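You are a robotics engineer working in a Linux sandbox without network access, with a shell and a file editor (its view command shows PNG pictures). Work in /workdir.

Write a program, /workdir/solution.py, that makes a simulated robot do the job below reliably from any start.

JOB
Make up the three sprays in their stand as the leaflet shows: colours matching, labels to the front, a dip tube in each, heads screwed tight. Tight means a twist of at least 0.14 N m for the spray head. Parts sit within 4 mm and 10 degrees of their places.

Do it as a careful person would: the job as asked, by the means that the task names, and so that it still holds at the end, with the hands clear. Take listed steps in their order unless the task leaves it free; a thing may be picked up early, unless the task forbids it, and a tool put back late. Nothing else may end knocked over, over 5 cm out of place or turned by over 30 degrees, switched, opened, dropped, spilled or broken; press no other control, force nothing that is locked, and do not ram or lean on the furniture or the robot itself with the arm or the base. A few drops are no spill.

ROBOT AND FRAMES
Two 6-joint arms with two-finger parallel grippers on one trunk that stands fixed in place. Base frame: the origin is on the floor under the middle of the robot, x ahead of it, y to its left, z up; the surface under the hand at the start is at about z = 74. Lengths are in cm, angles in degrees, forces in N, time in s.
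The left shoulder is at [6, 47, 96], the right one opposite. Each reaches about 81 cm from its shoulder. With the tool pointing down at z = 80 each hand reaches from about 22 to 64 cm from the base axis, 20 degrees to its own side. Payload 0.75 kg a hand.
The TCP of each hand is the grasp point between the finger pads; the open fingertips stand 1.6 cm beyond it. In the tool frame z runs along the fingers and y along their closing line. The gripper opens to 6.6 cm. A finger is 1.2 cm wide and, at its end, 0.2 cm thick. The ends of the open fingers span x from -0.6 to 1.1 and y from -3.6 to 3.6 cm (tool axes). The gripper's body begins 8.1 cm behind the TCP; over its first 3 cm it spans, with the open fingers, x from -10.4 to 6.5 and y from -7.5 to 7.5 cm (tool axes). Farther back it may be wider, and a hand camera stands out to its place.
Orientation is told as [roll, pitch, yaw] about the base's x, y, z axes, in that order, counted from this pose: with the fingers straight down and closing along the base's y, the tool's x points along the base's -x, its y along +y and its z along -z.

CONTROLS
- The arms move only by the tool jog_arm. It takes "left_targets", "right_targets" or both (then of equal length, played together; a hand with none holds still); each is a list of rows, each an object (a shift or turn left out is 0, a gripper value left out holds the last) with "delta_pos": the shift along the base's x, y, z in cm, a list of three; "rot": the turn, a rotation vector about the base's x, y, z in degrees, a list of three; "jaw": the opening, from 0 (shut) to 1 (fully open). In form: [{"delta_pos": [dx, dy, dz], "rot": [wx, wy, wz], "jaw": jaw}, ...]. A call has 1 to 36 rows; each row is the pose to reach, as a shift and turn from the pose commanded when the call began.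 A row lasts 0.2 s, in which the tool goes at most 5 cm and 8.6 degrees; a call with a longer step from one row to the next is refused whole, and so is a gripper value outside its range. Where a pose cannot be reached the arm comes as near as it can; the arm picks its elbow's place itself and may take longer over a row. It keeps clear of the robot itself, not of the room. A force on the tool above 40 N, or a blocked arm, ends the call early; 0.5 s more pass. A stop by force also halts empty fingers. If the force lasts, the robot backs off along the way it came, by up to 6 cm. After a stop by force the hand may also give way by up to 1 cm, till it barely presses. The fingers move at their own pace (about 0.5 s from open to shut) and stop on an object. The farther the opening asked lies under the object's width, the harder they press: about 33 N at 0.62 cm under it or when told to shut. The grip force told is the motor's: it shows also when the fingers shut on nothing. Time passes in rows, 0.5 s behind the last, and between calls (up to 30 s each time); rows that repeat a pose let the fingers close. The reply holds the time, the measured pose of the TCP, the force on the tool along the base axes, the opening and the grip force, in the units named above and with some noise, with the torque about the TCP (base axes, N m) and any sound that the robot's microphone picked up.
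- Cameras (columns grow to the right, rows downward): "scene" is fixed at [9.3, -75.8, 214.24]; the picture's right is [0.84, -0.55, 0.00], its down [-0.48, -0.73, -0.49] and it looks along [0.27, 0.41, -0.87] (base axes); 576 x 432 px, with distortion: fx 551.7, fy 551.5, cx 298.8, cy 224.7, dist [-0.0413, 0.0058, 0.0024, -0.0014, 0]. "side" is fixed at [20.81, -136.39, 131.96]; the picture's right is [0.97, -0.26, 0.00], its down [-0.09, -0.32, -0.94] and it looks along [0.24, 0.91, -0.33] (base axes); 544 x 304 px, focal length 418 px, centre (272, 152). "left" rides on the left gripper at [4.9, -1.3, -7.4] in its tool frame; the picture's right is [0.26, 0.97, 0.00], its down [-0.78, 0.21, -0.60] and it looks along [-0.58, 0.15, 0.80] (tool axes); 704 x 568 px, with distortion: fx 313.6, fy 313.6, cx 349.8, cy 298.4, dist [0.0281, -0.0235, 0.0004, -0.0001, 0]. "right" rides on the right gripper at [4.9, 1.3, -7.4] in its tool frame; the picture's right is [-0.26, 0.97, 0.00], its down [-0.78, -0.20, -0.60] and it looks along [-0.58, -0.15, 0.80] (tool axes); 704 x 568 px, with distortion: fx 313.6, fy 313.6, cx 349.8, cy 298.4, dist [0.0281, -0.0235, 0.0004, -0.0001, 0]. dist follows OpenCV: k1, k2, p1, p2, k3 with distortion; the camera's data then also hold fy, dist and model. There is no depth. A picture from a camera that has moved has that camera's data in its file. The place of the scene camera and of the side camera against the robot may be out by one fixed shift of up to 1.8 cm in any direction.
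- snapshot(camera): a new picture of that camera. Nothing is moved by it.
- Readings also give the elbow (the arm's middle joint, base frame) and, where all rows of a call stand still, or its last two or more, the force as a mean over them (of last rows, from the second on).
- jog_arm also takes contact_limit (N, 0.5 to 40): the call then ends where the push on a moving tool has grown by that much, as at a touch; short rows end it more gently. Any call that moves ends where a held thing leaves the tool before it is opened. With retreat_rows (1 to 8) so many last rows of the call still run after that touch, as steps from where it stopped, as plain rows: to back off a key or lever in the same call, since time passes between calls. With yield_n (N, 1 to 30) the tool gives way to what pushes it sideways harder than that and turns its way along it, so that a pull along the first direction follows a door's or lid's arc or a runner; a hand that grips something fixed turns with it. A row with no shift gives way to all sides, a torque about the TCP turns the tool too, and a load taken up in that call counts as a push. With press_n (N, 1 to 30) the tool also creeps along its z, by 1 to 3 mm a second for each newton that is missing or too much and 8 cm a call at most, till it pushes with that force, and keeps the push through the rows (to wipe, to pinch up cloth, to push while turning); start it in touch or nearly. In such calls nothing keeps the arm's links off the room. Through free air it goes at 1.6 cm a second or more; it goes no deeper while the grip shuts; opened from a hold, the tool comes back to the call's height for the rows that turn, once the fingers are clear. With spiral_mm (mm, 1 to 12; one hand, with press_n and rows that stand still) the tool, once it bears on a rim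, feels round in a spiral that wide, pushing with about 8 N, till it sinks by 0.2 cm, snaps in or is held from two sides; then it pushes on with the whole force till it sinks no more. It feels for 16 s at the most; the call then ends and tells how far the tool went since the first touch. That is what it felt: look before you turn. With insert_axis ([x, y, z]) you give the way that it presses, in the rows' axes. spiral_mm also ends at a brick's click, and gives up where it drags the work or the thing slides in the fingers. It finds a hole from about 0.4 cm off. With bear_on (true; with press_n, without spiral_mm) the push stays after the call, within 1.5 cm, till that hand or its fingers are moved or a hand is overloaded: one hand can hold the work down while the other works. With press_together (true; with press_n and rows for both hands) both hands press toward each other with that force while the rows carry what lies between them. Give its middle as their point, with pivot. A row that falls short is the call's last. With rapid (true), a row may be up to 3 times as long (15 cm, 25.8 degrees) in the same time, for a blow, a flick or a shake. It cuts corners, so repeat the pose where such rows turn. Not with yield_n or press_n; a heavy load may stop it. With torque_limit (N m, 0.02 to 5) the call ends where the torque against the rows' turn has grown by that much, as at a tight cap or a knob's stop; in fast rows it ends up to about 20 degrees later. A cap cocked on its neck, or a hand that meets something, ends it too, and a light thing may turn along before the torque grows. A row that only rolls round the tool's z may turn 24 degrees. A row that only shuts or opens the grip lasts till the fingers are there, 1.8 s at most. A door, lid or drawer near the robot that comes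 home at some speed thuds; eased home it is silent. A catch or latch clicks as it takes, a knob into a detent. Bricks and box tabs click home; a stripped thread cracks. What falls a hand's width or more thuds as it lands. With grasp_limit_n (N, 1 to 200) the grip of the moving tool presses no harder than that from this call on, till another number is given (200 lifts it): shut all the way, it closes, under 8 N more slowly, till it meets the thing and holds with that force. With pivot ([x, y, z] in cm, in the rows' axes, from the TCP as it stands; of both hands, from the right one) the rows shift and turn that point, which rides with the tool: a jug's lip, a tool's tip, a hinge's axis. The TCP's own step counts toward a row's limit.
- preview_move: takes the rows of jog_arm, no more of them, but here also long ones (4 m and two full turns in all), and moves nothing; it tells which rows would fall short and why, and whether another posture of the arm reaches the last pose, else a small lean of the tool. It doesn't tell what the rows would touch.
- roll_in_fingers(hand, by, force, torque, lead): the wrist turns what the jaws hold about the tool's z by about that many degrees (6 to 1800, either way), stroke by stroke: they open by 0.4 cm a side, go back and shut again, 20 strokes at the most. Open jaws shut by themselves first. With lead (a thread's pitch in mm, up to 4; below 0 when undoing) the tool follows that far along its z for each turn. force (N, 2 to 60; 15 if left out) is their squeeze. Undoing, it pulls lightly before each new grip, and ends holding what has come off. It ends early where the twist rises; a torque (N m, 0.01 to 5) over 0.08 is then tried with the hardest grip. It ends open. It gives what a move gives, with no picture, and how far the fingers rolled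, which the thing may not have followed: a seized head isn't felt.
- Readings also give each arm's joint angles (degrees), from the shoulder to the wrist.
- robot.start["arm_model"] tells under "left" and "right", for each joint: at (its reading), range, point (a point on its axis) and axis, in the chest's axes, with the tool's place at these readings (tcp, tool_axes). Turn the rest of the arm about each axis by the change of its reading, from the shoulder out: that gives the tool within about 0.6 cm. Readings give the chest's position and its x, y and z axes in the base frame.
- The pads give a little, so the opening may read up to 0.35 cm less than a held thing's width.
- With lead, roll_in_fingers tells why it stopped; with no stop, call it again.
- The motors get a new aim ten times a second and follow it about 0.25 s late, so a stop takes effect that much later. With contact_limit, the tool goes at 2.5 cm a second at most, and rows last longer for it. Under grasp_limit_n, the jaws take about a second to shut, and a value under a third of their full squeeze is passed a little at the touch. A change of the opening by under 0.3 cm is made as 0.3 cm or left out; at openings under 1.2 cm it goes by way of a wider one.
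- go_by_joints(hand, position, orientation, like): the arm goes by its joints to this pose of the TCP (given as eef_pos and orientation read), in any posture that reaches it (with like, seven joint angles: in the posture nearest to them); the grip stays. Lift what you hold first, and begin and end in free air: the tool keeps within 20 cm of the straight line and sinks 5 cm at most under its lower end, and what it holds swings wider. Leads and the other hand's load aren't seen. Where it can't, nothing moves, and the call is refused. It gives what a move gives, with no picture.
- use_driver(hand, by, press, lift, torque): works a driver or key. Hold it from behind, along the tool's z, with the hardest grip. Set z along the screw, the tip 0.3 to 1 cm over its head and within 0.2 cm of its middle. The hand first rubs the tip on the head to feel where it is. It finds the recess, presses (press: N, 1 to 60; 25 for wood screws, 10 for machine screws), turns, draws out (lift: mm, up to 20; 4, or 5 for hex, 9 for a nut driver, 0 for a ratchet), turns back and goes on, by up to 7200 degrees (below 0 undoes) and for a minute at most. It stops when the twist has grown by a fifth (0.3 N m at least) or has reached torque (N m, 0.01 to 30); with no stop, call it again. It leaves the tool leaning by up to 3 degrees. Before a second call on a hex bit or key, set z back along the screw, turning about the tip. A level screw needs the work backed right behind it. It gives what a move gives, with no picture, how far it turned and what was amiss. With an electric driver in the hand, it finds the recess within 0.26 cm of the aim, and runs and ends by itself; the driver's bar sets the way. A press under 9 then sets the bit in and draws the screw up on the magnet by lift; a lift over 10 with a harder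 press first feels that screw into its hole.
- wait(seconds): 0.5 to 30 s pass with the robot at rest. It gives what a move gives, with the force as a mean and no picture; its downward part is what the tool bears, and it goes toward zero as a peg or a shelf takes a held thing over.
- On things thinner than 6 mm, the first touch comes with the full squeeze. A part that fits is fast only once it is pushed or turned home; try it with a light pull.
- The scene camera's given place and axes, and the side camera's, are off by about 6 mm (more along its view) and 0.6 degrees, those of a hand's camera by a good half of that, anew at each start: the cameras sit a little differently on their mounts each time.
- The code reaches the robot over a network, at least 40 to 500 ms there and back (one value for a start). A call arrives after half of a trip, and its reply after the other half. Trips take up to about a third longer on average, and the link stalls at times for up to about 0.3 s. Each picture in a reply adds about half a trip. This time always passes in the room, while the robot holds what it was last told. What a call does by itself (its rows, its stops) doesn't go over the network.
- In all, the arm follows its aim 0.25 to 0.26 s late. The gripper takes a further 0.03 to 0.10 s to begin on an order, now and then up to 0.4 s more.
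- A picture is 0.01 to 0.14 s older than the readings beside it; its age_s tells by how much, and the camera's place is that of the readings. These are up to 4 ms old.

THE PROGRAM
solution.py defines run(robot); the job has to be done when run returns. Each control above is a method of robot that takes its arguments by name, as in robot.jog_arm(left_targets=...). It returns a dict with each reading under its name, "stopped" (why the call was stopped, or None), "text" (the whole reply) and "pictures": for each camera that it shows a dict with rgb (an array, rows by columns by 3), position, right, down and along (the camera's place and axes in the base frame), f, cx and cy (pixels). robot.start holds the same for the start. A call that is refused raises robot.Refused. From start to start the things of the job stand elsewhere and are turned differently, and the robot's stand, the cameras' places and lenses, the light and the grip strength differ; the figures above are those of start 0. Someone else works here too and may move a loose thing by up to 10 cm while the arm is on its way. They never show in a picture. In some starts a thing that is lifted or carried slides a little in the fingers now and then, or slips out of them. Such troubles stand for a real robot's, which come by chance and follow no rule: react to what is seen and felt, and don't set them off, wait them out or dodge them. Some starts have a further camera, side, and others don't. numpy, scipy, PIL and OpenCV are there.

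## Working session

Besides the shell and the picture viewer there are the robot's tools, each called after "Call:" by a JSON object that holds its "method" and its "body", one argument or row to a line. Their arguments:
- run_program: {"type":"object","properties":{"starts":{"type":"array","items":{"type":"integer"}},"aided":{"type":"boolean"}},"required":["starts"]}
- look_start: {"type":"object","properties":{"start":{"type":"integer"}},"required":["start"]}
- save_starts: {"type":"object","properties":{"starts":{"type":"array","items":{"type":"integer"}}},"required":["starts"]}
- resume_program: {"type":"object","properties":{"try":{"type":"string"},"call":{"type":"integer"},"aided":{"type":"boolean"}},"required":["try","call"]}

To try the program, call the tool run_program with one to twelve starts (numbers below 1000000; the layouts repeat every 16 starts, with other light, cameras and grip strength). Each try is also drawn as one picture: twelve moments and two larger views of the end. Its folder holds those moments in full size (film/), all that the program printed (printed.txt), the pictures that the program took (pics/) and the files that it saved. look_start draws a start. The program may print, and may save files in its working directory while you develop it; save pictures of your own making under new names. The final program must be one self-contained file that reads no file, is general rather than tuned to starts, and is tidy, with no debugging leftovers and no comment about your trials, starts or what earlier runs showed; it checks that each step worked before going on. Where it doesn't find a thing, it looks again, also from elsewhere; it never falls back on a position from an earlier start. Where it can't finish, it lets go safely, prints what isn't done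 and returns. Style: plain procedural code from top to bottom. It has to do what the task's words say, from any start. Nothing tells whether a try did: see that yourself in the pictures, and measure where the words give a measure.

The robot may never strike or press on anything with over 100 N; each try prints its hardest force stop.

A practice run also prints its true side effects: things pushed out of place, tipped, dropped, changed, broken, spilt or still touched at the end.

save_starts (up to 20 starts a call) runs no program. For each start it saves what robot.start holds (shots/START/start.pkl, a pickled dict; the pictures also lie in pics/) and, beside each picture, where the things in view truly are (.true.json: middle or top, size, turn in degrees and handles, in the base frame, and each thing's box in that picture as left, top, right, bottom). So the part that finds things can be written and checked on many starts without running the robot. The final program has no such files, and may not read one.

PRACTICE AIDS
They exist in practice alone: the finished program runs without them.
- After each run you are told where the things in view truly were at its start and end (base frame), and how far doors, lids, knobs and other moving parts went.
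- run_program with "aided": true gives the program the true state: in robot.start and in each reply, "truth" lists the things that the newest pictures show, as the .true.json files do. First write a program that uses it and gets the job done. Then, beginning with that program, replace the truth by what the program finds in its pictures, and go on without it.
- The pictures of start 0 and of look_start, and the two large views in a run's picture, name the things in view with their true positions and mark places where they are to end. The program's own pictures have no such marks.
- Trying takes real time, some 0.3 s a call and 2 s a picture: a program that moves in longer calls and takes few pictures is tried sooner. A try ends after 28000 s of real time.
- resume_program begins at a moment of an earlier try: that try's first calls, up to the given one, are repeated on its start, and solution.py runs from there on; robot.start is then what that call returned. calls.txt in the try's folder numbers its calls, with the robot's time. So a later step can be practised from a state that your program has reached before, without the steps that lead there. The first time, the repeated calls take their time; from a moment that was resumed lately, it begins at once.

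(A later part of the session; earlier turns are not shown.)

Call:
{"method": "run_program", "body": {
  "starts": [162,163,164,165,166,167,169,170,171,174,175,176],
  "aided": true
}}

```text
start 162: the program ran to its end; ended at 1417 s after 992 calls; force stops 1, the hardest at 51 N; side effects: none; picture: runs/027_start162/film.png
truly, at the start (base frame, cm): spray stand middle [41.8, -18.4, 76.1], turned -88.0 degrees; refill bottle middle [32.6, 2.7, 81.9], turned 86.0 degrees; dip tube middle [45.2, 18.4, 82.0], turned 85.0 degrees; refill bottle middle [36.1, 19.5, 81.9], turned 155.0 degrees; dip tube middle [44.6, 10.9, 82.0], turned 85.0 degrees; refill bottle middle [35.5, 11.8, 81.9], turned 0.0 degrees; dip tube middle [44.3, 3.7, 82.0], turned 85.0 degrees; spray head middle [26.7, -62.4, 79.7], turned -32.0 degrees; spray head middle [34.9, -49.5, 79.7], turned -32.0 degrees; spray head middle [32.5, -57.0, 79.7], turned -32.0 degrees; bottle and tube board middle [39.2, 11.5, 77.0], turned -95.0 degrees; spray head board middle [32.4, -57.0, 75.7], turned -122.0 degrees
truly, at the end (base frame, cm): spray stand middle [33.2, -15.8, 76.1], turned -58.0 degrees; refill bottle middle [27.3, -6.2, 82.3], turned -64.0 degrees; refill bottle middle [33.2, -15.8, 82.3], turned -64.0 degrees; refill bottle middle [39.1, -25.3, 82.3], turned -64.0 degrees; spray head middle [26.9, -5.5, 91.3], turned -60.0 degrees; spray head middle [32.8, -15.0, 91.3], turned -63.0 degrees; spray head middle [38.7, -24.5, 91.3], turned -63.0 degrees; spray head board middle [32.3, -56.9, 75.7], turned -122.0 degrees; spray leaflet middle [60.9, -56.4, 87.3], turned -91.0 degrees
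c299 t429 TROUBLE STAGED pause
c319 t454 TROUBLE no hand can bring the dip tube 2 to its place
c339 t481 TROUBLE no hand can bring the dip tube 2 to its place
c359 t509 TROUBLE no hand can bring the dip tube 2 to its place
c414 t594 TROUBLE STAGED dip tube 1 at [50.23 11.58]
c724 t1006 TROUBLE STAGED green head at [ 32.13 -37.08]
c757 t1057 TROUBLE the right hand met something
The three sprays are made up.
end t1417 cpu222 calls992 pics264

start 163: the program ran to its end; ended at 2051 s after 1261 calls; force stops 1, the hardest at 43 N; side effects: none; picture: runs/027_start163/film.png
truly, at the start (base frame, cm): spray stand middle [50.1, -2.8, 76.1], turned -87.0 degrees; refill bottle middle [47.3, 18.3, 81.9], turned -62.0 degrees; dip tube middle [50.4, 35.7, 82.0], turned 100.0 degrees; refill bottle middle [29.3, 43.6, 75.9], turned 47.0 degrees; dip tube middle [51.8, 28.3, 82.0], turned 100.0 degrees; refill bottle middle [42.7, 26.8, 81.9], turned 15.0 degrees; dip tube middle [53.3, 21.2, 82.0], turned 100.0 degrees; spray head middle [52.6, -48.5, 79.7], turned 25.0 degrees; spray head middle [46.2, -34.7, 79.7], turned 25.0 degrees; spray head middle [51.2, -40.8, 79.7], turned 25.0 degrees; bottle and tube board middle [46.5, 27.5, 77.0], turned -80.0 degrees; spray head board middle [51.1, -40.8, 75.7], turned -65.0 degrees
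truly, at the end (base frame, cm): spray stand middle [32.7, -11.2, 76.1], turned -87.0 degrees; refill bottle middle [32.0, 0.0, 82.3], turned -92.0 degrees; dip tube middle [32.0, 0.0, 83.4], turned -63.0 degrees; refill bottle middle [32.7, -11.2, 82.3], turned -86.0 degrees; dip tube middle [32.7, -11.2, 83.4], turned 100.0 degrees; refill bottle middle [33.3, -22.3, 82.3], turned -92.0 degrees; dip tube middle [33.2, -22.3, 83.4], turned 78.0 degrees; spray head middle [32.0, 0.9, 91.3], turned -90.0 degrees; spray head middle [43.8, -19.3, 75.6], turned -131.0 degrees; spray head middle [33.4, -21.4, 91.3], turned -93.0 degrees; spray head board middle [51.1, -40.8, 75.7], turned -65.0 degrees; bottle and tube board middle [46.5, 27.5, 77.0], turned -80.0 degrees
c30 t76 TROUBLE the stand is not where it was
c437 t687 TROUBLE STAGED pause
c553 t862 TROUBLE STAGED dip tube 1 at [38.07 10.09]
c580 t903 TROUBLE the dip tube 1 is not to be seen
c607 t951 TROUBLE the dip tube 1 is not to be seen
c849 t1356 TROUBLE STAGED green head at [ 42.84 -19.56]
c1016 t1641 TROUBLE the green head is not where it was
c1045 t1690 TROUBLE the green head is not where it was
c1074 t1739 TROUBLE the green head is not where it was
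c1103 t1787 TROUBLE the green head is not where it was
c1106 t1791 TROUBLE there is no room to put the green head down
c1135 t1843 TROUBLE the green head is not where it was
c1164 t1891 TROUBLE the green head is not where it was
c1167 t1895 TROUBLE there is no room to put the green head down
c1196 t1945 TROUBLE the green head is not where it was
c1225 t1992 TROUBLE the green head is not where it was
c1254 t2040 TROUBLE the green head is not where it was
c1261 t2051 TROUBLE there is no room to put the green head down
Not done: the green head is not screwed tight.
end t2051 cpu276 calls1261 pics351

start 164: the program ran to its end; ended at 1334 s after 927 calls; force stops 0; side effects: none; picture: runs/027_start164/film.png
truly, at the start (base frame, cm): spray stand middle [53.0, 9.2, 76.1], turned 11.0 degrees; refill bottle middle [47.7, 21.5, 81.9], turned 0.0 degrees; dip tube middle [53.9, 38.4, 82.0], turned 90.0 degrees; refill bottle middle [40.7, 40.7, 81.9], turned 88.0 degrees; dip tube middle [53.9, 30.9, 82.0], turned 90.0 degrees; refill bottle middle [47.6, 28.7, 81.9], turned 59.0 degrees; dip tube middle [54.2, 23.7, 82.0], turned 90.0 degrees; spray head middle [51.0, -39.7, 79.7], turned 26.0 degrees; spray head middle [44.4, -26.0, 79.7], turned 26.0 degrees; spray head middle [49.5, -32.0, 79.7], turned 26.0 degrees; bottle and tube board middle [48.5, 31.0, 77.0], turned -90.0 degrees
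truly, at the end (base frame, cm): spray stand middle [44.8, -6.0, 76.1], turned -36.0 degrees; refill bottle middle [35.7, 0.5, 82.3], turned -39.0 degrees; dip tube middle [35.6, 0.6, 83.4], turned 84.0 degrees; refill bottle middle [44.8, -6.1, 82.3], turned -36.0 degrees; dip tube middle [44.9, -6.2, 83.4], turned -76.0 degrees; refill bottle middle [54.0, -12.5, 82.3], turned -37.0 degrees; dip tube middle [53.9, -12.6, 83.4], turned -7.0 degrees; spray head middle [50.9, -39.7, 79.7], turned 26.0 degrees; spray head middle [44.3, -26.0, 79.7], turned 26.0 degrees; spray head middle [53.2, -12.1, 92.1], turned -33.0 degrees; spray head board middle [49.3, -32.1, 75.7], turned -64.0 degrees; bottle and tube board middle [48.5, 31.0, 77.0], turned -90.0 degrees
c390 t611 TROUBLE STAGED pause
c506 t761 TROUBLE STAGED dip tube 2 at [46.25  7.35]
c653 t959 TROUBLE no hand reaches the pink head from above
c681 t995 TROUBLE no hand reaches the pink head from above
c708 t1032 TROUBLE no hand reaches the pink head from above
c735 t1067 TROUBLE no hand reaches the pink head from above
c762 t1106 TROUBLE no hand reaches the pink head from above
c789 t1143 TROUBLE no hand reaches the pink head from above
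c816 t1178 TROUBLE no hand reaches the pink head from above
c843 t1217 TROUBLE no hand reaches the pink head from above
c870 t1255 TROUBLE no hand reaches the pink head from above
c897 t1291 TROUBLE no hand reaches the pink head from above
c924 t1327 TROUBLE no hand reaches the pink head from above
Not done: the blue head is not screwed tight; the green head is not screwed tight; the pink head is not screwed tight.
end t1334 cpu210 calls927 pics254

start 165: the program ran to its end; ended at 1643 s after 1135 calls; force stops 4, the hardest at 47 N; side effects: none; picture: runs/027_start165/film.png
truly, at the start (base frame, cm): spray stand middle [48.7, -3.9, 76.1], turned -82.0 degrees; refill bottle middle [27.2, 19.2, 75.9], turned -90.0 degrees; dip tube middle [47.2, 33.9, 82.0], turned 100.0 degrees; refill bottle middle [40.4, 36.4, 81.9], turned 161.0 degrees; dip tube middle [48.6, 26.5, 82.0], turned 100.0 degrees; refill bottle middle [42.9, 24.2, 81.9], turned -176.0 degrees; dip tube middle [50.1, 19.4, 82.0], turned 100.0 degrees; spray head middle [50.0, -45.4, 79.7], turned -3.0 degrees; spray head middle [50.9, -30.2, 79.7], turned -3.0 degrees; spray head middle [52.4, -37.9, 79.7], turned -3.0 degrees; bottle and tube board middle [43.3, 25.6, 77.0], turned -80.0 degrees; spray head board middle [52.3, -37.9, 75.7], turned -93.0 degrees
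truly, at the end (base frame, cm): spray stand middle [38.8, -9.3, 76.1], turned -56.0 degrees; refill bottle middle [32.5, 0.0, 82.3], turned -61.0 degrees; dip tube middle [45.8, 5.3, 74.8], turned -31.0 degrees; refill bottle middle [38.8, -9.3, 82.3], turned -61.0 degrees; dip tube middle [38.8, -9.3, 83.4], turned 150.0 degrees; refill bottle middle [45.1, -18.5, 82.3], turned -61.0 degrees; dip tube middle [45.1, -18.5, 83.4], turned -56.0 degrees; spray head middle [32.0, 0.7, 91.3], turned -57.0 degrees; spray head middle [38.4, -8.5, 91.3], turned -60.0 degrees; spray head middle [44.7, -17.7, 91.3], turned -63.0 degrees; spray head board middle [52.2, -37.9, 75.7], turned -93.0 degrees; bottle and tube board middle [43.3, 25.6, 77.0], turned -80.0 degrees
c30 t70 TROUBLE the stand is not where it was
c392 t558 TROUBLE STAGED pause
c502 t702 TROUBLE STAGED dip tube 3 at [46.35  7.63]
c534 t750 TROUBLE the left hand met something
c569 t796 TROUBLE the left hand met something
c601 t843 TROUBLE the dip tube 3 is not where it was
c635 t892 TROUBLE the left hand met something
c669 t941 TROUBLE the left hand met something
c672 t944 TROUBLE GIVEN UP dip tube 3
c841 t1197 TROUBLE STAGED green head at [ 37.81 -25.47]
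Not done: the blue bottle has no dip tube.
end t1643 cpu206 calls1135 pics296

start 166: the program ran to its end; ended at 1909 s after 1079 calls; force stops 1, the hardest at 51 N; side effects: none; picture: runs/027_start166/film.png
truly, at the start (base frame, cm): spray stand middle [44.3, -8.1, 76.1], turned -94.0 degrees; refill bottle middle [38.9, 3.8, 76.3], turned 169.0 degrees; dip tube middle [47.1, 30.7, 82.0], turned 88.0 degrees; refill bottle middle [41.0, 30.8, 81.9], turned 31.0 degrees; dip tube middle [46.8, 23.2, 82.0], turned 88.0 degrees; refill bottle middle [37.6, 23.7, 81.9], turned 3.0 degrees; dip tube middle [46.7, 15.9, 82.0], turned 88.0 degrees; spray head middle [29.8, -53.7, 79.7], turned -21.0 degrees; spray head middle [35.2, -39.5, 79.7], turned -21.0 degrees; spray head middle [34.4, -47.3, 79.7], turned -21.0 degrees; bottle and tube board middle [41.4, 23.5, 77.0], turned -92.0 degrees
truly, at the end (base frame, cm): spray stand middle [30.6, -10.7, 76.1], turned -99.0 degrees; refill bottle middle [32.3, 0.3, 82.3], turned -104.0 degrees; dip tube middle [32.3, 0.4, 83.4], turned 152.0 degrees; refill bottle middle [30.6, -10.7, 82.3], turned -104.0 degrees; dip tube middle [30.6, -10.6, 83.4], turned -43.0 degrees; refill bottle middle [28.9, -21.7, 82.3], turned -104.0 degrees; dip tube middle [29.0, -21.8, 83.4], turned 46.0 degrees; spray head middle [32.4, 1.2, 91.3], turned -99.0 degrees; spray head middle [30.9, -9.8, 91.3], turned -107.0 degrees; spray head middle [29.1, -20.9, 91.3], turned -106.0 degrees; spray head board middle [34.2, -47.2, 75.7], turned -111.0 degrees; bottle and tube board middle [41.4, 23.5, 77.0], turned -92.0 degrees
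c311 t567 TROUBLE STAGED pause
c421 t749 TROUBLE STAGED dip tube 2 at [36.67  6.03]
c475 t835 TROUBLE the fingers did not close on the dip tube 2
c699 t1243 TROUBLE STAGED green head at [ 38.81 -23.14]
The three sprays are made up.
end t1908 cpu214 calls1079 pics278

start 167: the program ran to its end; ended at 1821 s after 1168 calls; force stops 4, the hardest at 47 N; side effects: none; picture: runs/027_start167/film.png
truly, at the start (base frame, cm): spray stand middle [40.3, -12.7, 76.1], turned -89.0 degrees; refill bottle middle [32.1, 8.6, 81.9], turned 53.0 degrees; dip tube middle [43.3, 24.3, 82.0], turned 91.0 degrees; refill bottle middle [34.2, 24.5, 81.9], turned 161.0 degrees; dip tube middle [43.4, 16.8, 82.0], turned 91.0 degrees; refill bottle middle [34.3, 16.8, 81.9], turned 6.0 degrees; dip tube middle [43.8, 9.6, 82.0], turned 91.0 degrees; spray head middle [35.4, -58.2, 79.7], turned -10.0 degrees; spray head middle [38.1, -43.3, 79.7], turned -10.0 degrees; spray head middle [38.8, -51.1, 79.7], turned -10.0 degrees; bottle and tube board middle [38.1, 16.8, 77.0], turned -89.0 degrees; spray leaflet middle [61.8, -37.3, 87.3], turned -89.0 degrees; spray head board middle [38.6, -51.1, 75.7], turned -100.0 degrees
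truly, at the end (base frame, cm): spray stand middle [32.1, -14.5, 76.1], turned -57.0 degrees; refill bottle middle [25.9, -5.0, 82.3], turned -62.0 degrees; dip tube middle [42.8, -3.5, 74.8], turned -17.0 degrees; refill bottle middle [32.1, -14.5, 82.3], turned -63.0 degrees; dip tube middle [32.1, -14.4, 83.4], turned 131.0 degrees; refill bottle middle [38.2, -23.9, 82.3], turned -61.0 degrees; dip tube middle [38.2, -23.8, 83.4], turned 115.0 degrees; spray head middle [25.5, -4.3, 91.3], turned -59.0 degrees; spray head middle [31.7, -13.7, 91.3], turned -65.0 degrees; spray head middle [37.8, -23.1, 91.3], turned -63.0 degrees; spray head board middle [38.6, -51.1, 75.7], turned -100.0 degrees; spray leaflet middle [61.8, -37.3, 87.3], turned -89.0 degrees; bottle and tube board middle [37.9, 16.9, 77.0], turned -90.0 degrees
c310 t486 TROUBLE STAGED pause
c339 t532 TROUBLE the way is out of the left arm's reach
c472 t724 TROUBLE STAGED dip tube 1 at [43.5  -2.02]
c506 t778 TROUBLE the left hand met something
c541 t833 TROUBLE the left hand met something
c576 t885 TROUBLE the left hand met something
c611 t936 TROUBLE the left hand met something
c643 t986 TROUBLE the dip tube 1 is not where it was
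c646 t991 TROUBLE GIVEN UP dip tube 1
c816 t1260 TROUBLE STAGED green head at [ 44.99 -31.42]
c979 t1529 TROUBLE the right hand met something
Not done: the blue bottle has no dip tube.
end t1821 cpu216 calls1168 pics311

start 169: the program ran to its end; ended at 1564 s after 1071 calls; force stops 0; side effects: none; picture: runs/027_start169/film.png
truly, at the start (base frame, cm): spray stand middle [43.2, -25.0, 76.1], turned 151.0 degrees; refill bottle middle [41.0, 1.8, 81.9], turned 25.0 degrees; dip tube middle [53.8, 16.3, 82.0], turned 85.0 degrees; refill bottle middle [44.8, 30.6, 75.9], turned -8.0 degrees; dip tube middle [53.1, 8.8, 82.0], turned 85.0 degrees; refill bottle middle [31.0, -0.8, 75.9], turned -88.0 degrees; dip tube middle [52.8, 1.6, 82.0], turned 85.0 degrees; spray head middle [37.7, -58.5, 79.7], turned 21.0 degrees; spray head middle [32.2, -44.3, 79.7], turned 21.0 degrees; spray head middle [36.8, -50.7, 79.7], turned 21.0 degrees; bottle and tube board middle [47.8, 9.4, 77.0], turned -95.0 degrees; spray head board middle [36.7, -50.7, 75.7], turned -69.0 degrees
truly, at the end (base frame, cm): spray stand middle [41.4, -10.0, 76.1], turned 148.0 degrees; refill bottle middle [51.0, -15.9, 82.3], turned 143.0 degrees; dip tube middle [41.4, -10.0, 83.4], turned -60.0 degrees; refill bottle middle [41.4, -10.0, 82.3], turned 143.0 degrees; dip tube middle [51.0, -15.9, 83.4], turned 7.0 degrees; refill bottle middle [31.9, -4.1, 82.3], turned 143.0 degrees; dip tube middle [31.9, -4.1, 83.4], turned -159.0 degrees; spray head middle [51.7, -16.4, 91.3], turned 141.0 degrees; spray head middle [42.1, -10.4, 91.3], turned 146.0 degrees; spray head middle [32.6, -4.6, 91.3], turned 148.0 degrees; spray head board middle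 [36.6, -50.7, 75.7], turned -69.0 degrees
c221 t365 TROUBLE the green bottle did not come up with the hand
c484 t724 TROUBLE STAGED pause
c596 t868 TROUBLE STAGED dip tube 3 at [31.59 10.65]
c824 t1193 TROUBLE STAGED green head at [ 36.58 -29.52]
The three sprays are made up.
end t1564 cpu260 calls1071 pics282

start 170: the program ran to its end; ended at 1508 s after 1031 calls; force stops 0; side effects: none; picture: runs/027_start170/film.png
truly, at the start (base frame, cm): spray stand middle [49.5, -0.4, 76.1], turned -84.0 degrees; refill bottle middle [28.8, 13.5, 75.9], turned -74.0 degrees; dip tube middle [48.2, 38.4, 82.0], turned 95.0 degrees; refill bottle middle [39.4, 41.5, 81.9], turned 119.0 degrees; dip tube middle [48.8, 30.9, 82.0], turned 95.0 degrees; refill bottle middle [44.2, 32.2, 81.9], turned 93.0 degrees; dip tube middle [49.6, 23.7, 82.0], turned 95.0 degrees; spray head middle [45.0, -43.1, 79.7], turned 26.0 degrees; spray head middle [38.4, -29.4, 79.7], turned 26.0 degrees; spray head middle [43.5, -35.4, 79.7], turned 26.0 degrees; spray head board middle [43.4, -35.5, 75.7], turned -64.0 degrees; bottle and tube board middle [43.5, 30.7, 77.0], turned -85.0 degrees
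truly, at the end (base frame, cm): spray stand middle [37.2, -7.7, 76.1], turned -46.0 degrees; refill bottle middle [29.3, 0.3, 82.3], turned -51.0 degrees; refill bottle middle [37.2, -7.7, 82.3], turned -51.0 degrees; refill bottle middle [45.0, -15.7, 82.3], turned -51.0 degrees; spray head middle [28.7, 0.9, 91.3], turned -44.0 degrees; spray head middle [36.7, -7.0, 91.3], turned -53.0 degrees; spray head middle [44.4, -15.0, 91.3], turned -48.0 degrees; spray head board middle [43.2, -35.6, 75.7], turned -64.0 degrees; bottle and tube board middle [43.6, 30.6, 77.0], turned -85.0 degrees
c31 t73 TROUBLE the blue bottle is not where it was
c428 t597 TROUBLE STAGED pause
c545 t771 TROUBLE STAGED dip tube 3 at [44.23  9.99]
c768 t1094 TROUBLE STAGED green head at [ 33.26 -17.48]
The three sprays are made up.
end t1508 cpu220 calls1031 pics269

start 171: the program ran to its end; ended at 1810 s after 1239 calls; force stops 1, the hardest at 40 N; side effects: none; picture: runs/027_start171/film.png
truly, at the start (base frame, cm): spray stand middle [45.7, -6.4, 76.1], turned 38.0 degrees; refill bottle middle [34.1, 15.3, 81.9], turned -40.0 degrees; dip tube middle [40.4, 30.5, 82.0], turned 93.0 degrees; refill bottle middle [29.0, 32.4, 81.9], turned 128.0 degrees; dip tube middle [40.8, 23.0, 82.0], turned 93.0 degrees; refill bottle middle [31.6, 22.7, 81.9], turned 8.0 degrees; dip tube middle [41.4, 15.8, 82.0], turned 93.0 degrees; spray head middle [39.0, -43.2, 79.7], turned -21.0 degrees; spray head middle [44.4, -29.0, 79.7], turned -21.0 degrees; spray head middle [43.5, -36.8, 79.7], turned -21.0 degrees; bottle and tube board middle [35.4, 22.9, 77.0], turned -87.0 degrees
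truly, at the end (base frame, cm): spray stand middle [29.4, -13.8, 76.1], turned 75.0 degrees; refill bottle middle [26.6, -24.6, 82.3], turned 69.0 degrees; dip tube middle [39.3, -3.8, 74.8], turned 179.0 degrees; refill bottle middle [29.5, -13.7, 82.3], turned 69.0 degrees; dip tube middle [29.5, -13.8, 83.4], turned -110.0 degrees; refill bottle middle [32.3, -2.9, 82.3], turned 69.0 degrees; dip tube middle [26.6, -24.6, 83.4], turned -114.0 degrees; spray head middle [26.2, -25.3, 91.3], turned 66.0 degrees; spray head middle [29.2, -14.5, 91.3], turned 73.0 degrees; spray head middle [32.1, -3.7, 91.3], turned 72.0 degrees; spray head board middle [43.3, -36.8, 75.7], turned -111.0 degrees; bottle and tube board middle [35.3, 23.7, 77.0], turned -86.0 degrees
c49 t100 TROUBLE the fingers did not close on the stand
c409 t594 TROUBLE STAGED pause
c535 t759 TROUBLE STAGED dip tube 1 at [39.85 -0.6 ]
c561 t793 TROUBLE the dip tube 1 is not to be seen
c592 t849 TROUBLE the dip tube 1 is not where it was
c624 t899 TROUBLE the dip tube 1 is not where it was
c656 t947 TROUBLE the dip tube 1 is not where it was
c688 t997 TROUBLE the dip tube 1 is not where it was
c691 t1001 TROUBLE GIVEN UP dip tube 1
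c893 t1300 TROUBLE STAGED green head at [ 46.39 -19.38]
c936 t1362 TROUBLE the right hand met something
c989 t1424 TROUBLE the right hand met something
Not done: the pink bottle has no dip tube.
end t1810 cpu212 calls1239 pics319

start 174: the program ran to its end; ended at 1335 s after 941 calls; force stops 0; side effects: none; picture: runs/027_start174/film.png
truly, at the start (base frame, cm): spray stand middle [45.7, -2.3, 76.1], turned 14.0 degrees; refill bottle middle [35.3, 19.7, 81.9], turned -13.0 degrees; dip tube middle [42.7, 35.7, 82.0], turned 97.0 degrees; refill bottle middle [31.1, 38.4, 81.9], turned -157.0 degrees; dip tube middle [43.6, 28.3, 82.0], turned 97.0 degrees; refill bottle middle [33.1, 31.0, 81.9], turned 98.0 degrees; dip tube middle [44.7, 21.1, 82.0], turned 97.0 degrees; spray head middle [39.6, -39.1, 79.7], turned 18.0 degrees; spray head middle [34.9, -24.6, 79.7], turned 18.0 degrees; spray head middle [39.2, -31.2, 79.7], turned 18.0 degrees; bottle and tube board middle [38.2, 27.8, 77.0], turned -83.0 degrees; spray head board middle [39.0, -31.3, 75.7], turned -72.0 degrees
truly, at the end (base frame, cm): spray stand middle [36.7, -7.9, 76.1], turned -32.0 degrees; refill bottle middle [27.2, -1.9, 82.3], turned -31.0 degrees; dip tube middle [70.2, 12.2, 74.8], turned 94.0 degrees; refill bottle middle [36.6, -7.9, 82.3], turned -34.0 degrees; dip tube middle [36.6, -7.9, 83.4], turned 77.0 degrees; refill bottle middle [40.5, -37.9, 76.5], turned 38.0 degrees; dip tube middle [41.3, -38.9, 75.9], turned -152.0 degrees; spray head middle [25.1, -39.9, 79.7], turned 6.0 degrees; spray head middle [23.6, -24.8, 79.7], turned 5.0 degrees; spray head middle [46.4, -45.4, 78.3], turned -77.0 degrees; spray head board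 middle [26.0, -32.1, 75.7], turned -85.0 degrees; bottle and tube board middle [38.2, 27.8, 77.0], turned -83.0 degrees
c334 t457 TROUBLE STAGED pause
c446 t601 TROUBLE STAGED dip tube 3 at [46.94 13.24]
c472 t636 TROUBLE the dip tube 3 is not to be seen
c499 t680 TROUBLE the dip tube 3 is not to be seen
c526 t722 TROUBLE the dip tube 3 is not to be seen
c553 t763 TROUBLE the dip tube 3 is not to be seen
c580 t806 TROUBLE the dip tube 3 is not to be seen
c581 t814 TROUBLE GIVEN UP dip tube 3
c655 t912 TROUBLE the way is out of the right arm's reach
c684 t950 TROUBLE the pink bottle is not where it was
c713 t993 TROUBLE the pink bottle is not where it was
c742 t1036 TROUBLE the pink bottle is not where it was
c776 t1085 TROUBLE the pink head is not to be seen
c803 t1135 TROUBLE the pink head is not to be seen
c830 t1174 TROUBLE the pink head is not to be seen
c857 t1214 TROUBLE the pink head is not to be seen
c884 t1252 TROUBLE the pink head is not to be seen
c911 t1289 TROUBLE the pink head is not to be seen
c938 t1327 TROUBLE the pink head is not to be seen
Not done: the blue bottle has no dip tube; the blue head is not screwed tight; the green head is not screwed tight; the pink bottle is not in its pocket with its label to the front; the pink head is not screwed tight.
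end t1335 cpu222 calls941 pics268

start 175: the program ran to its end; ended at 1412 s after 910 calls; force stops 0; side effects: none; picture: runs/027_start175/film.png
truly, at the start (base frame, cm): spray stand middle [42.5, -7.4, 76.1], turned -97.0 degrees; refill bottle middle [33.2, 13.5, 81.9], turned -127.0 degrees; dip tube middle [47.3, 30.1, 82.0], turned 83.0 degrees; refill bottle middle [41.2, 33.0, 81.9], turned 173.0 degrees; dip tube middle [46.4, 22.7, 82.0], turned 83.0 degrees; refill bottle middle [39.3, 23.7, 81.9], turned -59.0 degrees; dip tube middle [45.8, 15.5, 82.0], turned 83.0 degrees; spray head middle [32.6, -51.6, 79.7], turned -9.0 degrees; spray head middle [35.0, -36.6, 79.7], turned -9.0 degrees; spray head middle [35.8, -44.4, 79.7], turned -9.0 degrees; bottle and tube board middle [41.1, 23.4, 77.0], turned -97.0 degrees; spray head board middle [35.6, -44.4, 75.7], turned -99.0 degrees; spray leaflet middle [62.2, -39.3, 87.3], turned -106.0 degrees
truly, at the end (base frame, cm): spray stand middle [29.0, -9.6, 76.1], turned -100.0 degrees; refill bottle middle [31.0, 1.5, 82.3], turned -105.0 degrees; dip tube middle [30.9, 1.4, 83.4], turned 91.0 degrees; refill bottle middle [29.0, -9.6, 82.3], turned -106.0 degrees; dip tube middle [29.0, -9.5, 83.4], turned -173.0 degrees; refill bottle middle [27.0, -20.6, 82.3], turned -106.0 degrees; dip tube middle [27.0, -20.6, 83.4], turned 77.0 degrees; spray head middle [31.1, 2.3, 91.3], turned -100.0 degrees; spray head middle [29.2, -8.7, 91.3], turned -104.0 degrees; spray head middle [27.3, -19.8, 91.3], turned -106.0 degrees; spray head board middle [35.6, -44.4, 75.7], turned -99.0 degrees; spray leaflet middle [62.2, -39.3, 87.3], turned -106.0 degrees; bottle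 and tube board middle [41.7, 23.3, 77.0], turned -99.0 degrees
c286 t456 TROUBLE STAGED pause
c391 t610 TROUBLE STAGED dip tube 2 at [52.81 38.78]
c631 t971 TROUBLE STAGED green head at [ 37.29 -20.28]
The three sprays are made up.
end t1412 cpu182 calls910 pics237

start 176: the program ran to its end; ended at 1593 s after 908 calls; force stops 0; side effects: none; picture: runs/027_start176/film.png
truly, at the start (base frame, cm): spray stand middle [45.6, -13.0, 76.1], turned -88.0 degrees; refill bottle middle [40.7, 10.7, 81.9], turned 176.0 degrees; dip tube middle [45.9, 26.6, 82.0], turned 92.0 degrees; refill bottle middle [39.0, 29.7, 81.9], turned -164.0 degrees; dip tube middle [46.2, 19.1, 82.0], turned 92.0 degrees; refill bottle middle [37.0, 18.9, 81.9], turned 7.0 degrees; dip tube middle [46.7, 11.9, 82.0], turned 92.0 degrees; spray head middle [33.7, -51.6, 79.7], turned -34.0 degrees; spray head middle [42.1, -39.0, 79.7], turned -34.0 degrees; spray head middle [39.6, -46.4, 79.7], turned -34.0 degrees; bottle and tube board middle [40.8, 19.1, 77.0], turned -88.0 degrees; spray head board middle [39.5, -46.3, 75.7], turned -124.0 degrees
truly, at the end (base frame, cm): spray stand middle [38.2, -11.8, 76.1], turned -61.0 degrees; refill bottle middle [32.7, -1.9, 82.3], turned -66.0 degrees; dip tube middle [32.7, -1.9, 83.4], turned 64.0 degrees; refill bottle middle [38.2, -11.8, 82.3], turned -67.0 degrees; dip tube middle [38.2, -11.8, 83.4], turned -112.0 degrees; refill bottle middle [43.6, -21.5, 82.3], turned -66.0 degrees; dip tube middle [43.7, -21.5, 83.4], turned 160.0 degrees; spray head middle [32.3, -1.1, 91.3], turned -63.0 degrees; spray head middle [37.8, -11.0, 91.3], turned -63.0 degrees; spray head middle [43.3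, -20.7, 91.3], turned -69.0 degrees; spray head board middle [39.4, -46.3, 75.7], turned -124.0 degrees; bottle and tube board middle [41.0, 18.8, 77.0], turned -89.0 degrees
c290 t512 TROUBLE STAGED pause
c397 t683 TROUBLE the left hand was stopped on its way
c667 t1147 TROUBLE STAGED green head at [ 32.44 -29.06]
The three sprays are made up.
end t1592 cpu175 calls908 pics239
```

```bash
cd /workdir && ls && wc -l src/* && ls dev && cat dev/n.sh && cat dev/stage2.py
```

```text
dev
final_a.py
m.png
m2.png
m3.png
m_head.png
m_scene0.png
m_scene1.png
m_tube.png
pics
runs
shots
solution.py
src
src_w10a
src_w11a
src_w12a
src_w4
src_w5
src_w6
src_w8a
src_w8b
start0
   129 src/p1_geom.py
   132 src/p2_shapes.py
   164 src/p3_world.py
   218 src/p4_vision.py
   228 src/p5_motion.py
   173 src/p6_look.py
   237 src/p6s_survey.py
   449 src/p7_handle.py
   328 src/p8_job.py
  2058 total
X.pkl
_e.py
_l.py
_r.py
_t.py
a1.py
a2.py
a3.py
a4.py
a5.py
a6.py
a7.py
aid.py
alt.py
b1.py
ba1.py
ba2.py
ba3.py
ba4.py
ba5.py
base0.py
base1.py
c.py
calbottle.py
calfinger.py
calhead.py
calstand.py
cmp.py
d1.py
d2.py
d3.py
d4.py
d5.py
d6.py
d7.py
e1.py
e2.py
e3.py
e4.py
e5.py
e6.py
e7.py
e8.py
eb.py
ed.py
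err.pkl
ev.py
final.py
fu.py
h.py
hb.py
ht.py
kin.py
lab1.py
lay.py
lefts.py
lm.py
mk.sh
ml.py
mock.py
models0.py
mont.py
n.sh
off.py
p.py
pt.py
r1.py
res.py
rp.py
rp.sh
rs.py
shp.py
slips.py
ss.py
stage.py
stage2.py
sv.py
sv1.py
sv2.py
sw.py
sw.sh
t1.py
tb
tb.py
tb.sh
tb0.py
tb2.py
trk.py
v.py
vis0.py
w_0.pkl
w_1.pkl
w_10.pkl
w_11.pkl
w_12.pkl
w_13.pkl
w_14.pkl
w_15.pkl
w_2.pkl
w_3.pkl
w_4.pkl
w_5.pkl
w_6.pkl
w_7.pkl
w_8.pkl
w_9.pkl
white.pkl
ws.py
z.py
#!/bin/bash
grep -v '^    [a-z~^]\|^Traceback\|^<run_path\|^$\|^ *[~^]*$' /workdir/runs/$1/notes.txt | sed 's/  File "solution.py", line [0-9]*, in /   in /' | awk '/^   in /{printf "%s", $2"<"; p=1; next} p{print ""; p=0} {print}'


# ---- practice only: lay a tube or head on the table so that the recovery gets exercised
STAGED=[]; GIVEN=set(); SINCE=[0]
_place=place
def stage(hand,name):
    rng=np.random.default_rng(int(state['reading']['time_s']*100)); B=nodes[name]['balls']; tube=nodes[name]['kind']=='tube'
    goal=middle('stand'); here=middle(name)
    for k in range(4000):
        spot=here+rng.uniform(0,1.1)*(goal-here)+rng.normal(size=3)*7
        if not 28<spot[0]<54: continue
        R=turn(2,rng.uniform(0,360))@(turn(1,rng.choice([-1,1])*rng.uniform(55,75)) if tube else turn(0,rng.choice([-1,1])*rng.uniform(33,45)))@DOWN@nodes[name]['pose']
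        Q=apply(R,B[:,:3]); pose=shift(spot[0]-Q[:,0].mean(),spot[1]-Q[:,1].mean(),TABLE-(Q[:,2]-B[:,3]).min())@R
        pose=shift(z=ground(apply(pose,B[:,:3])).max()-TABLE+.5)@pose; Q=apply(pose,B[:,:3]); tool=pose@inv(nodes[name]['pose'])
        if ground(Q).max()>TABLE or room(Q,B[:,3],[name,TABLE])<2 or not effort(hand,tool[None],4,[name])[0]<4: continue
        if not route(hand,posture(hand,shift(z=4)@tool)): continue
        park(OTHER[hand]); travel(hand,shift(z=4)@tool); slide(hand,tool,1,touch=True); release(hand,name,None)
        nodes[name]['found']=False; SINCE[0]=0
        raise Trouble('STAGED %s at %s'%(name,spot[:2]))
COUNT={'tube':0,'head':0}; MODE={}
_pick=pick
def pick(hand,name,hold,grip):
    if name not in MODE and hold in COUNT:
        COUNT[hold]+=1; MODE[name]=COUNT[hold]
        if hold=='tube' and MODE[name]<3:
            for k in(0,1 if grip[2,0]>0 else 2):
                G=grips('tube')[:,k]; g=G[np.trace((inv(grip)@G)[:,:3,:3],axis1=1,axis2=2).argmax()]
                if np.isfinite(effort(hand,(world(name)@g)[None],7,[name])[0]): grip=g; note('STAGED grip',TILTS[k]); break
    _pick(hand,name,hold,grip)
def place(hand,name,parent,pose):
    kind=nodes[name]['kind']; mode=MODE.get(name,0)
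    if mode: MODE[name]=0
    if kind=='tube' and mode==2: raise Trouble('STAGED pause')
    if kind=='head' and mode==1 and parent:
        for a in(40,-40,70,-70,25,-25):
            if effort(hand,(world(parent)@pose@turn(2,a)@inv(nodes[name]['pose']))[None],3,[name,parent])[0]<4:
                note('STAGED wrong yaw',a); lower(hand,name,parent,pose@turn(2,a)); release(hand,name,parent); look(hand); note('placed',name); return
    if (kind,mode) in(('tube',3),('head',2)): STAGED.append(name); stage(hand,name)
    return _place(hand,name,parent,pose)
_wo=way_out
def way_out(*a):
    m=_wo(*a)
    if a[-1]>14.8 and lean(m[:3,2])>1 and 'slant' not in NOTES[-1]: note('slant %.0f'%lean(m[:3,2]))
    return m
_il=is_lifted
def is_lifted(b,o):
    r=_il(b,o); note('placed',b,'is_lifted',r); return r
_survey=survey
def survey():
    SINCE[0]+=1
    if STAGED and SINCE[0]>5:
        for n in STAGED:
            if n not in GIVEN and not nodes[n]['parent']: note('TROUBLE','GIVEN UP',n); GIVEN.add(n); del nodes[n]['kind']; SINCE[0]=0
    _survey()
    for n in STAGED:
        if n in things() and not nodes[n]['parent']: note('placed',n,'surveyed',middle(n),'lean %.0f'%lean(world(n)[:3,2]))
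_moves=open_moves
def open_moves(): return [m for m in _moves() if m[0] not in GIVEN]
```

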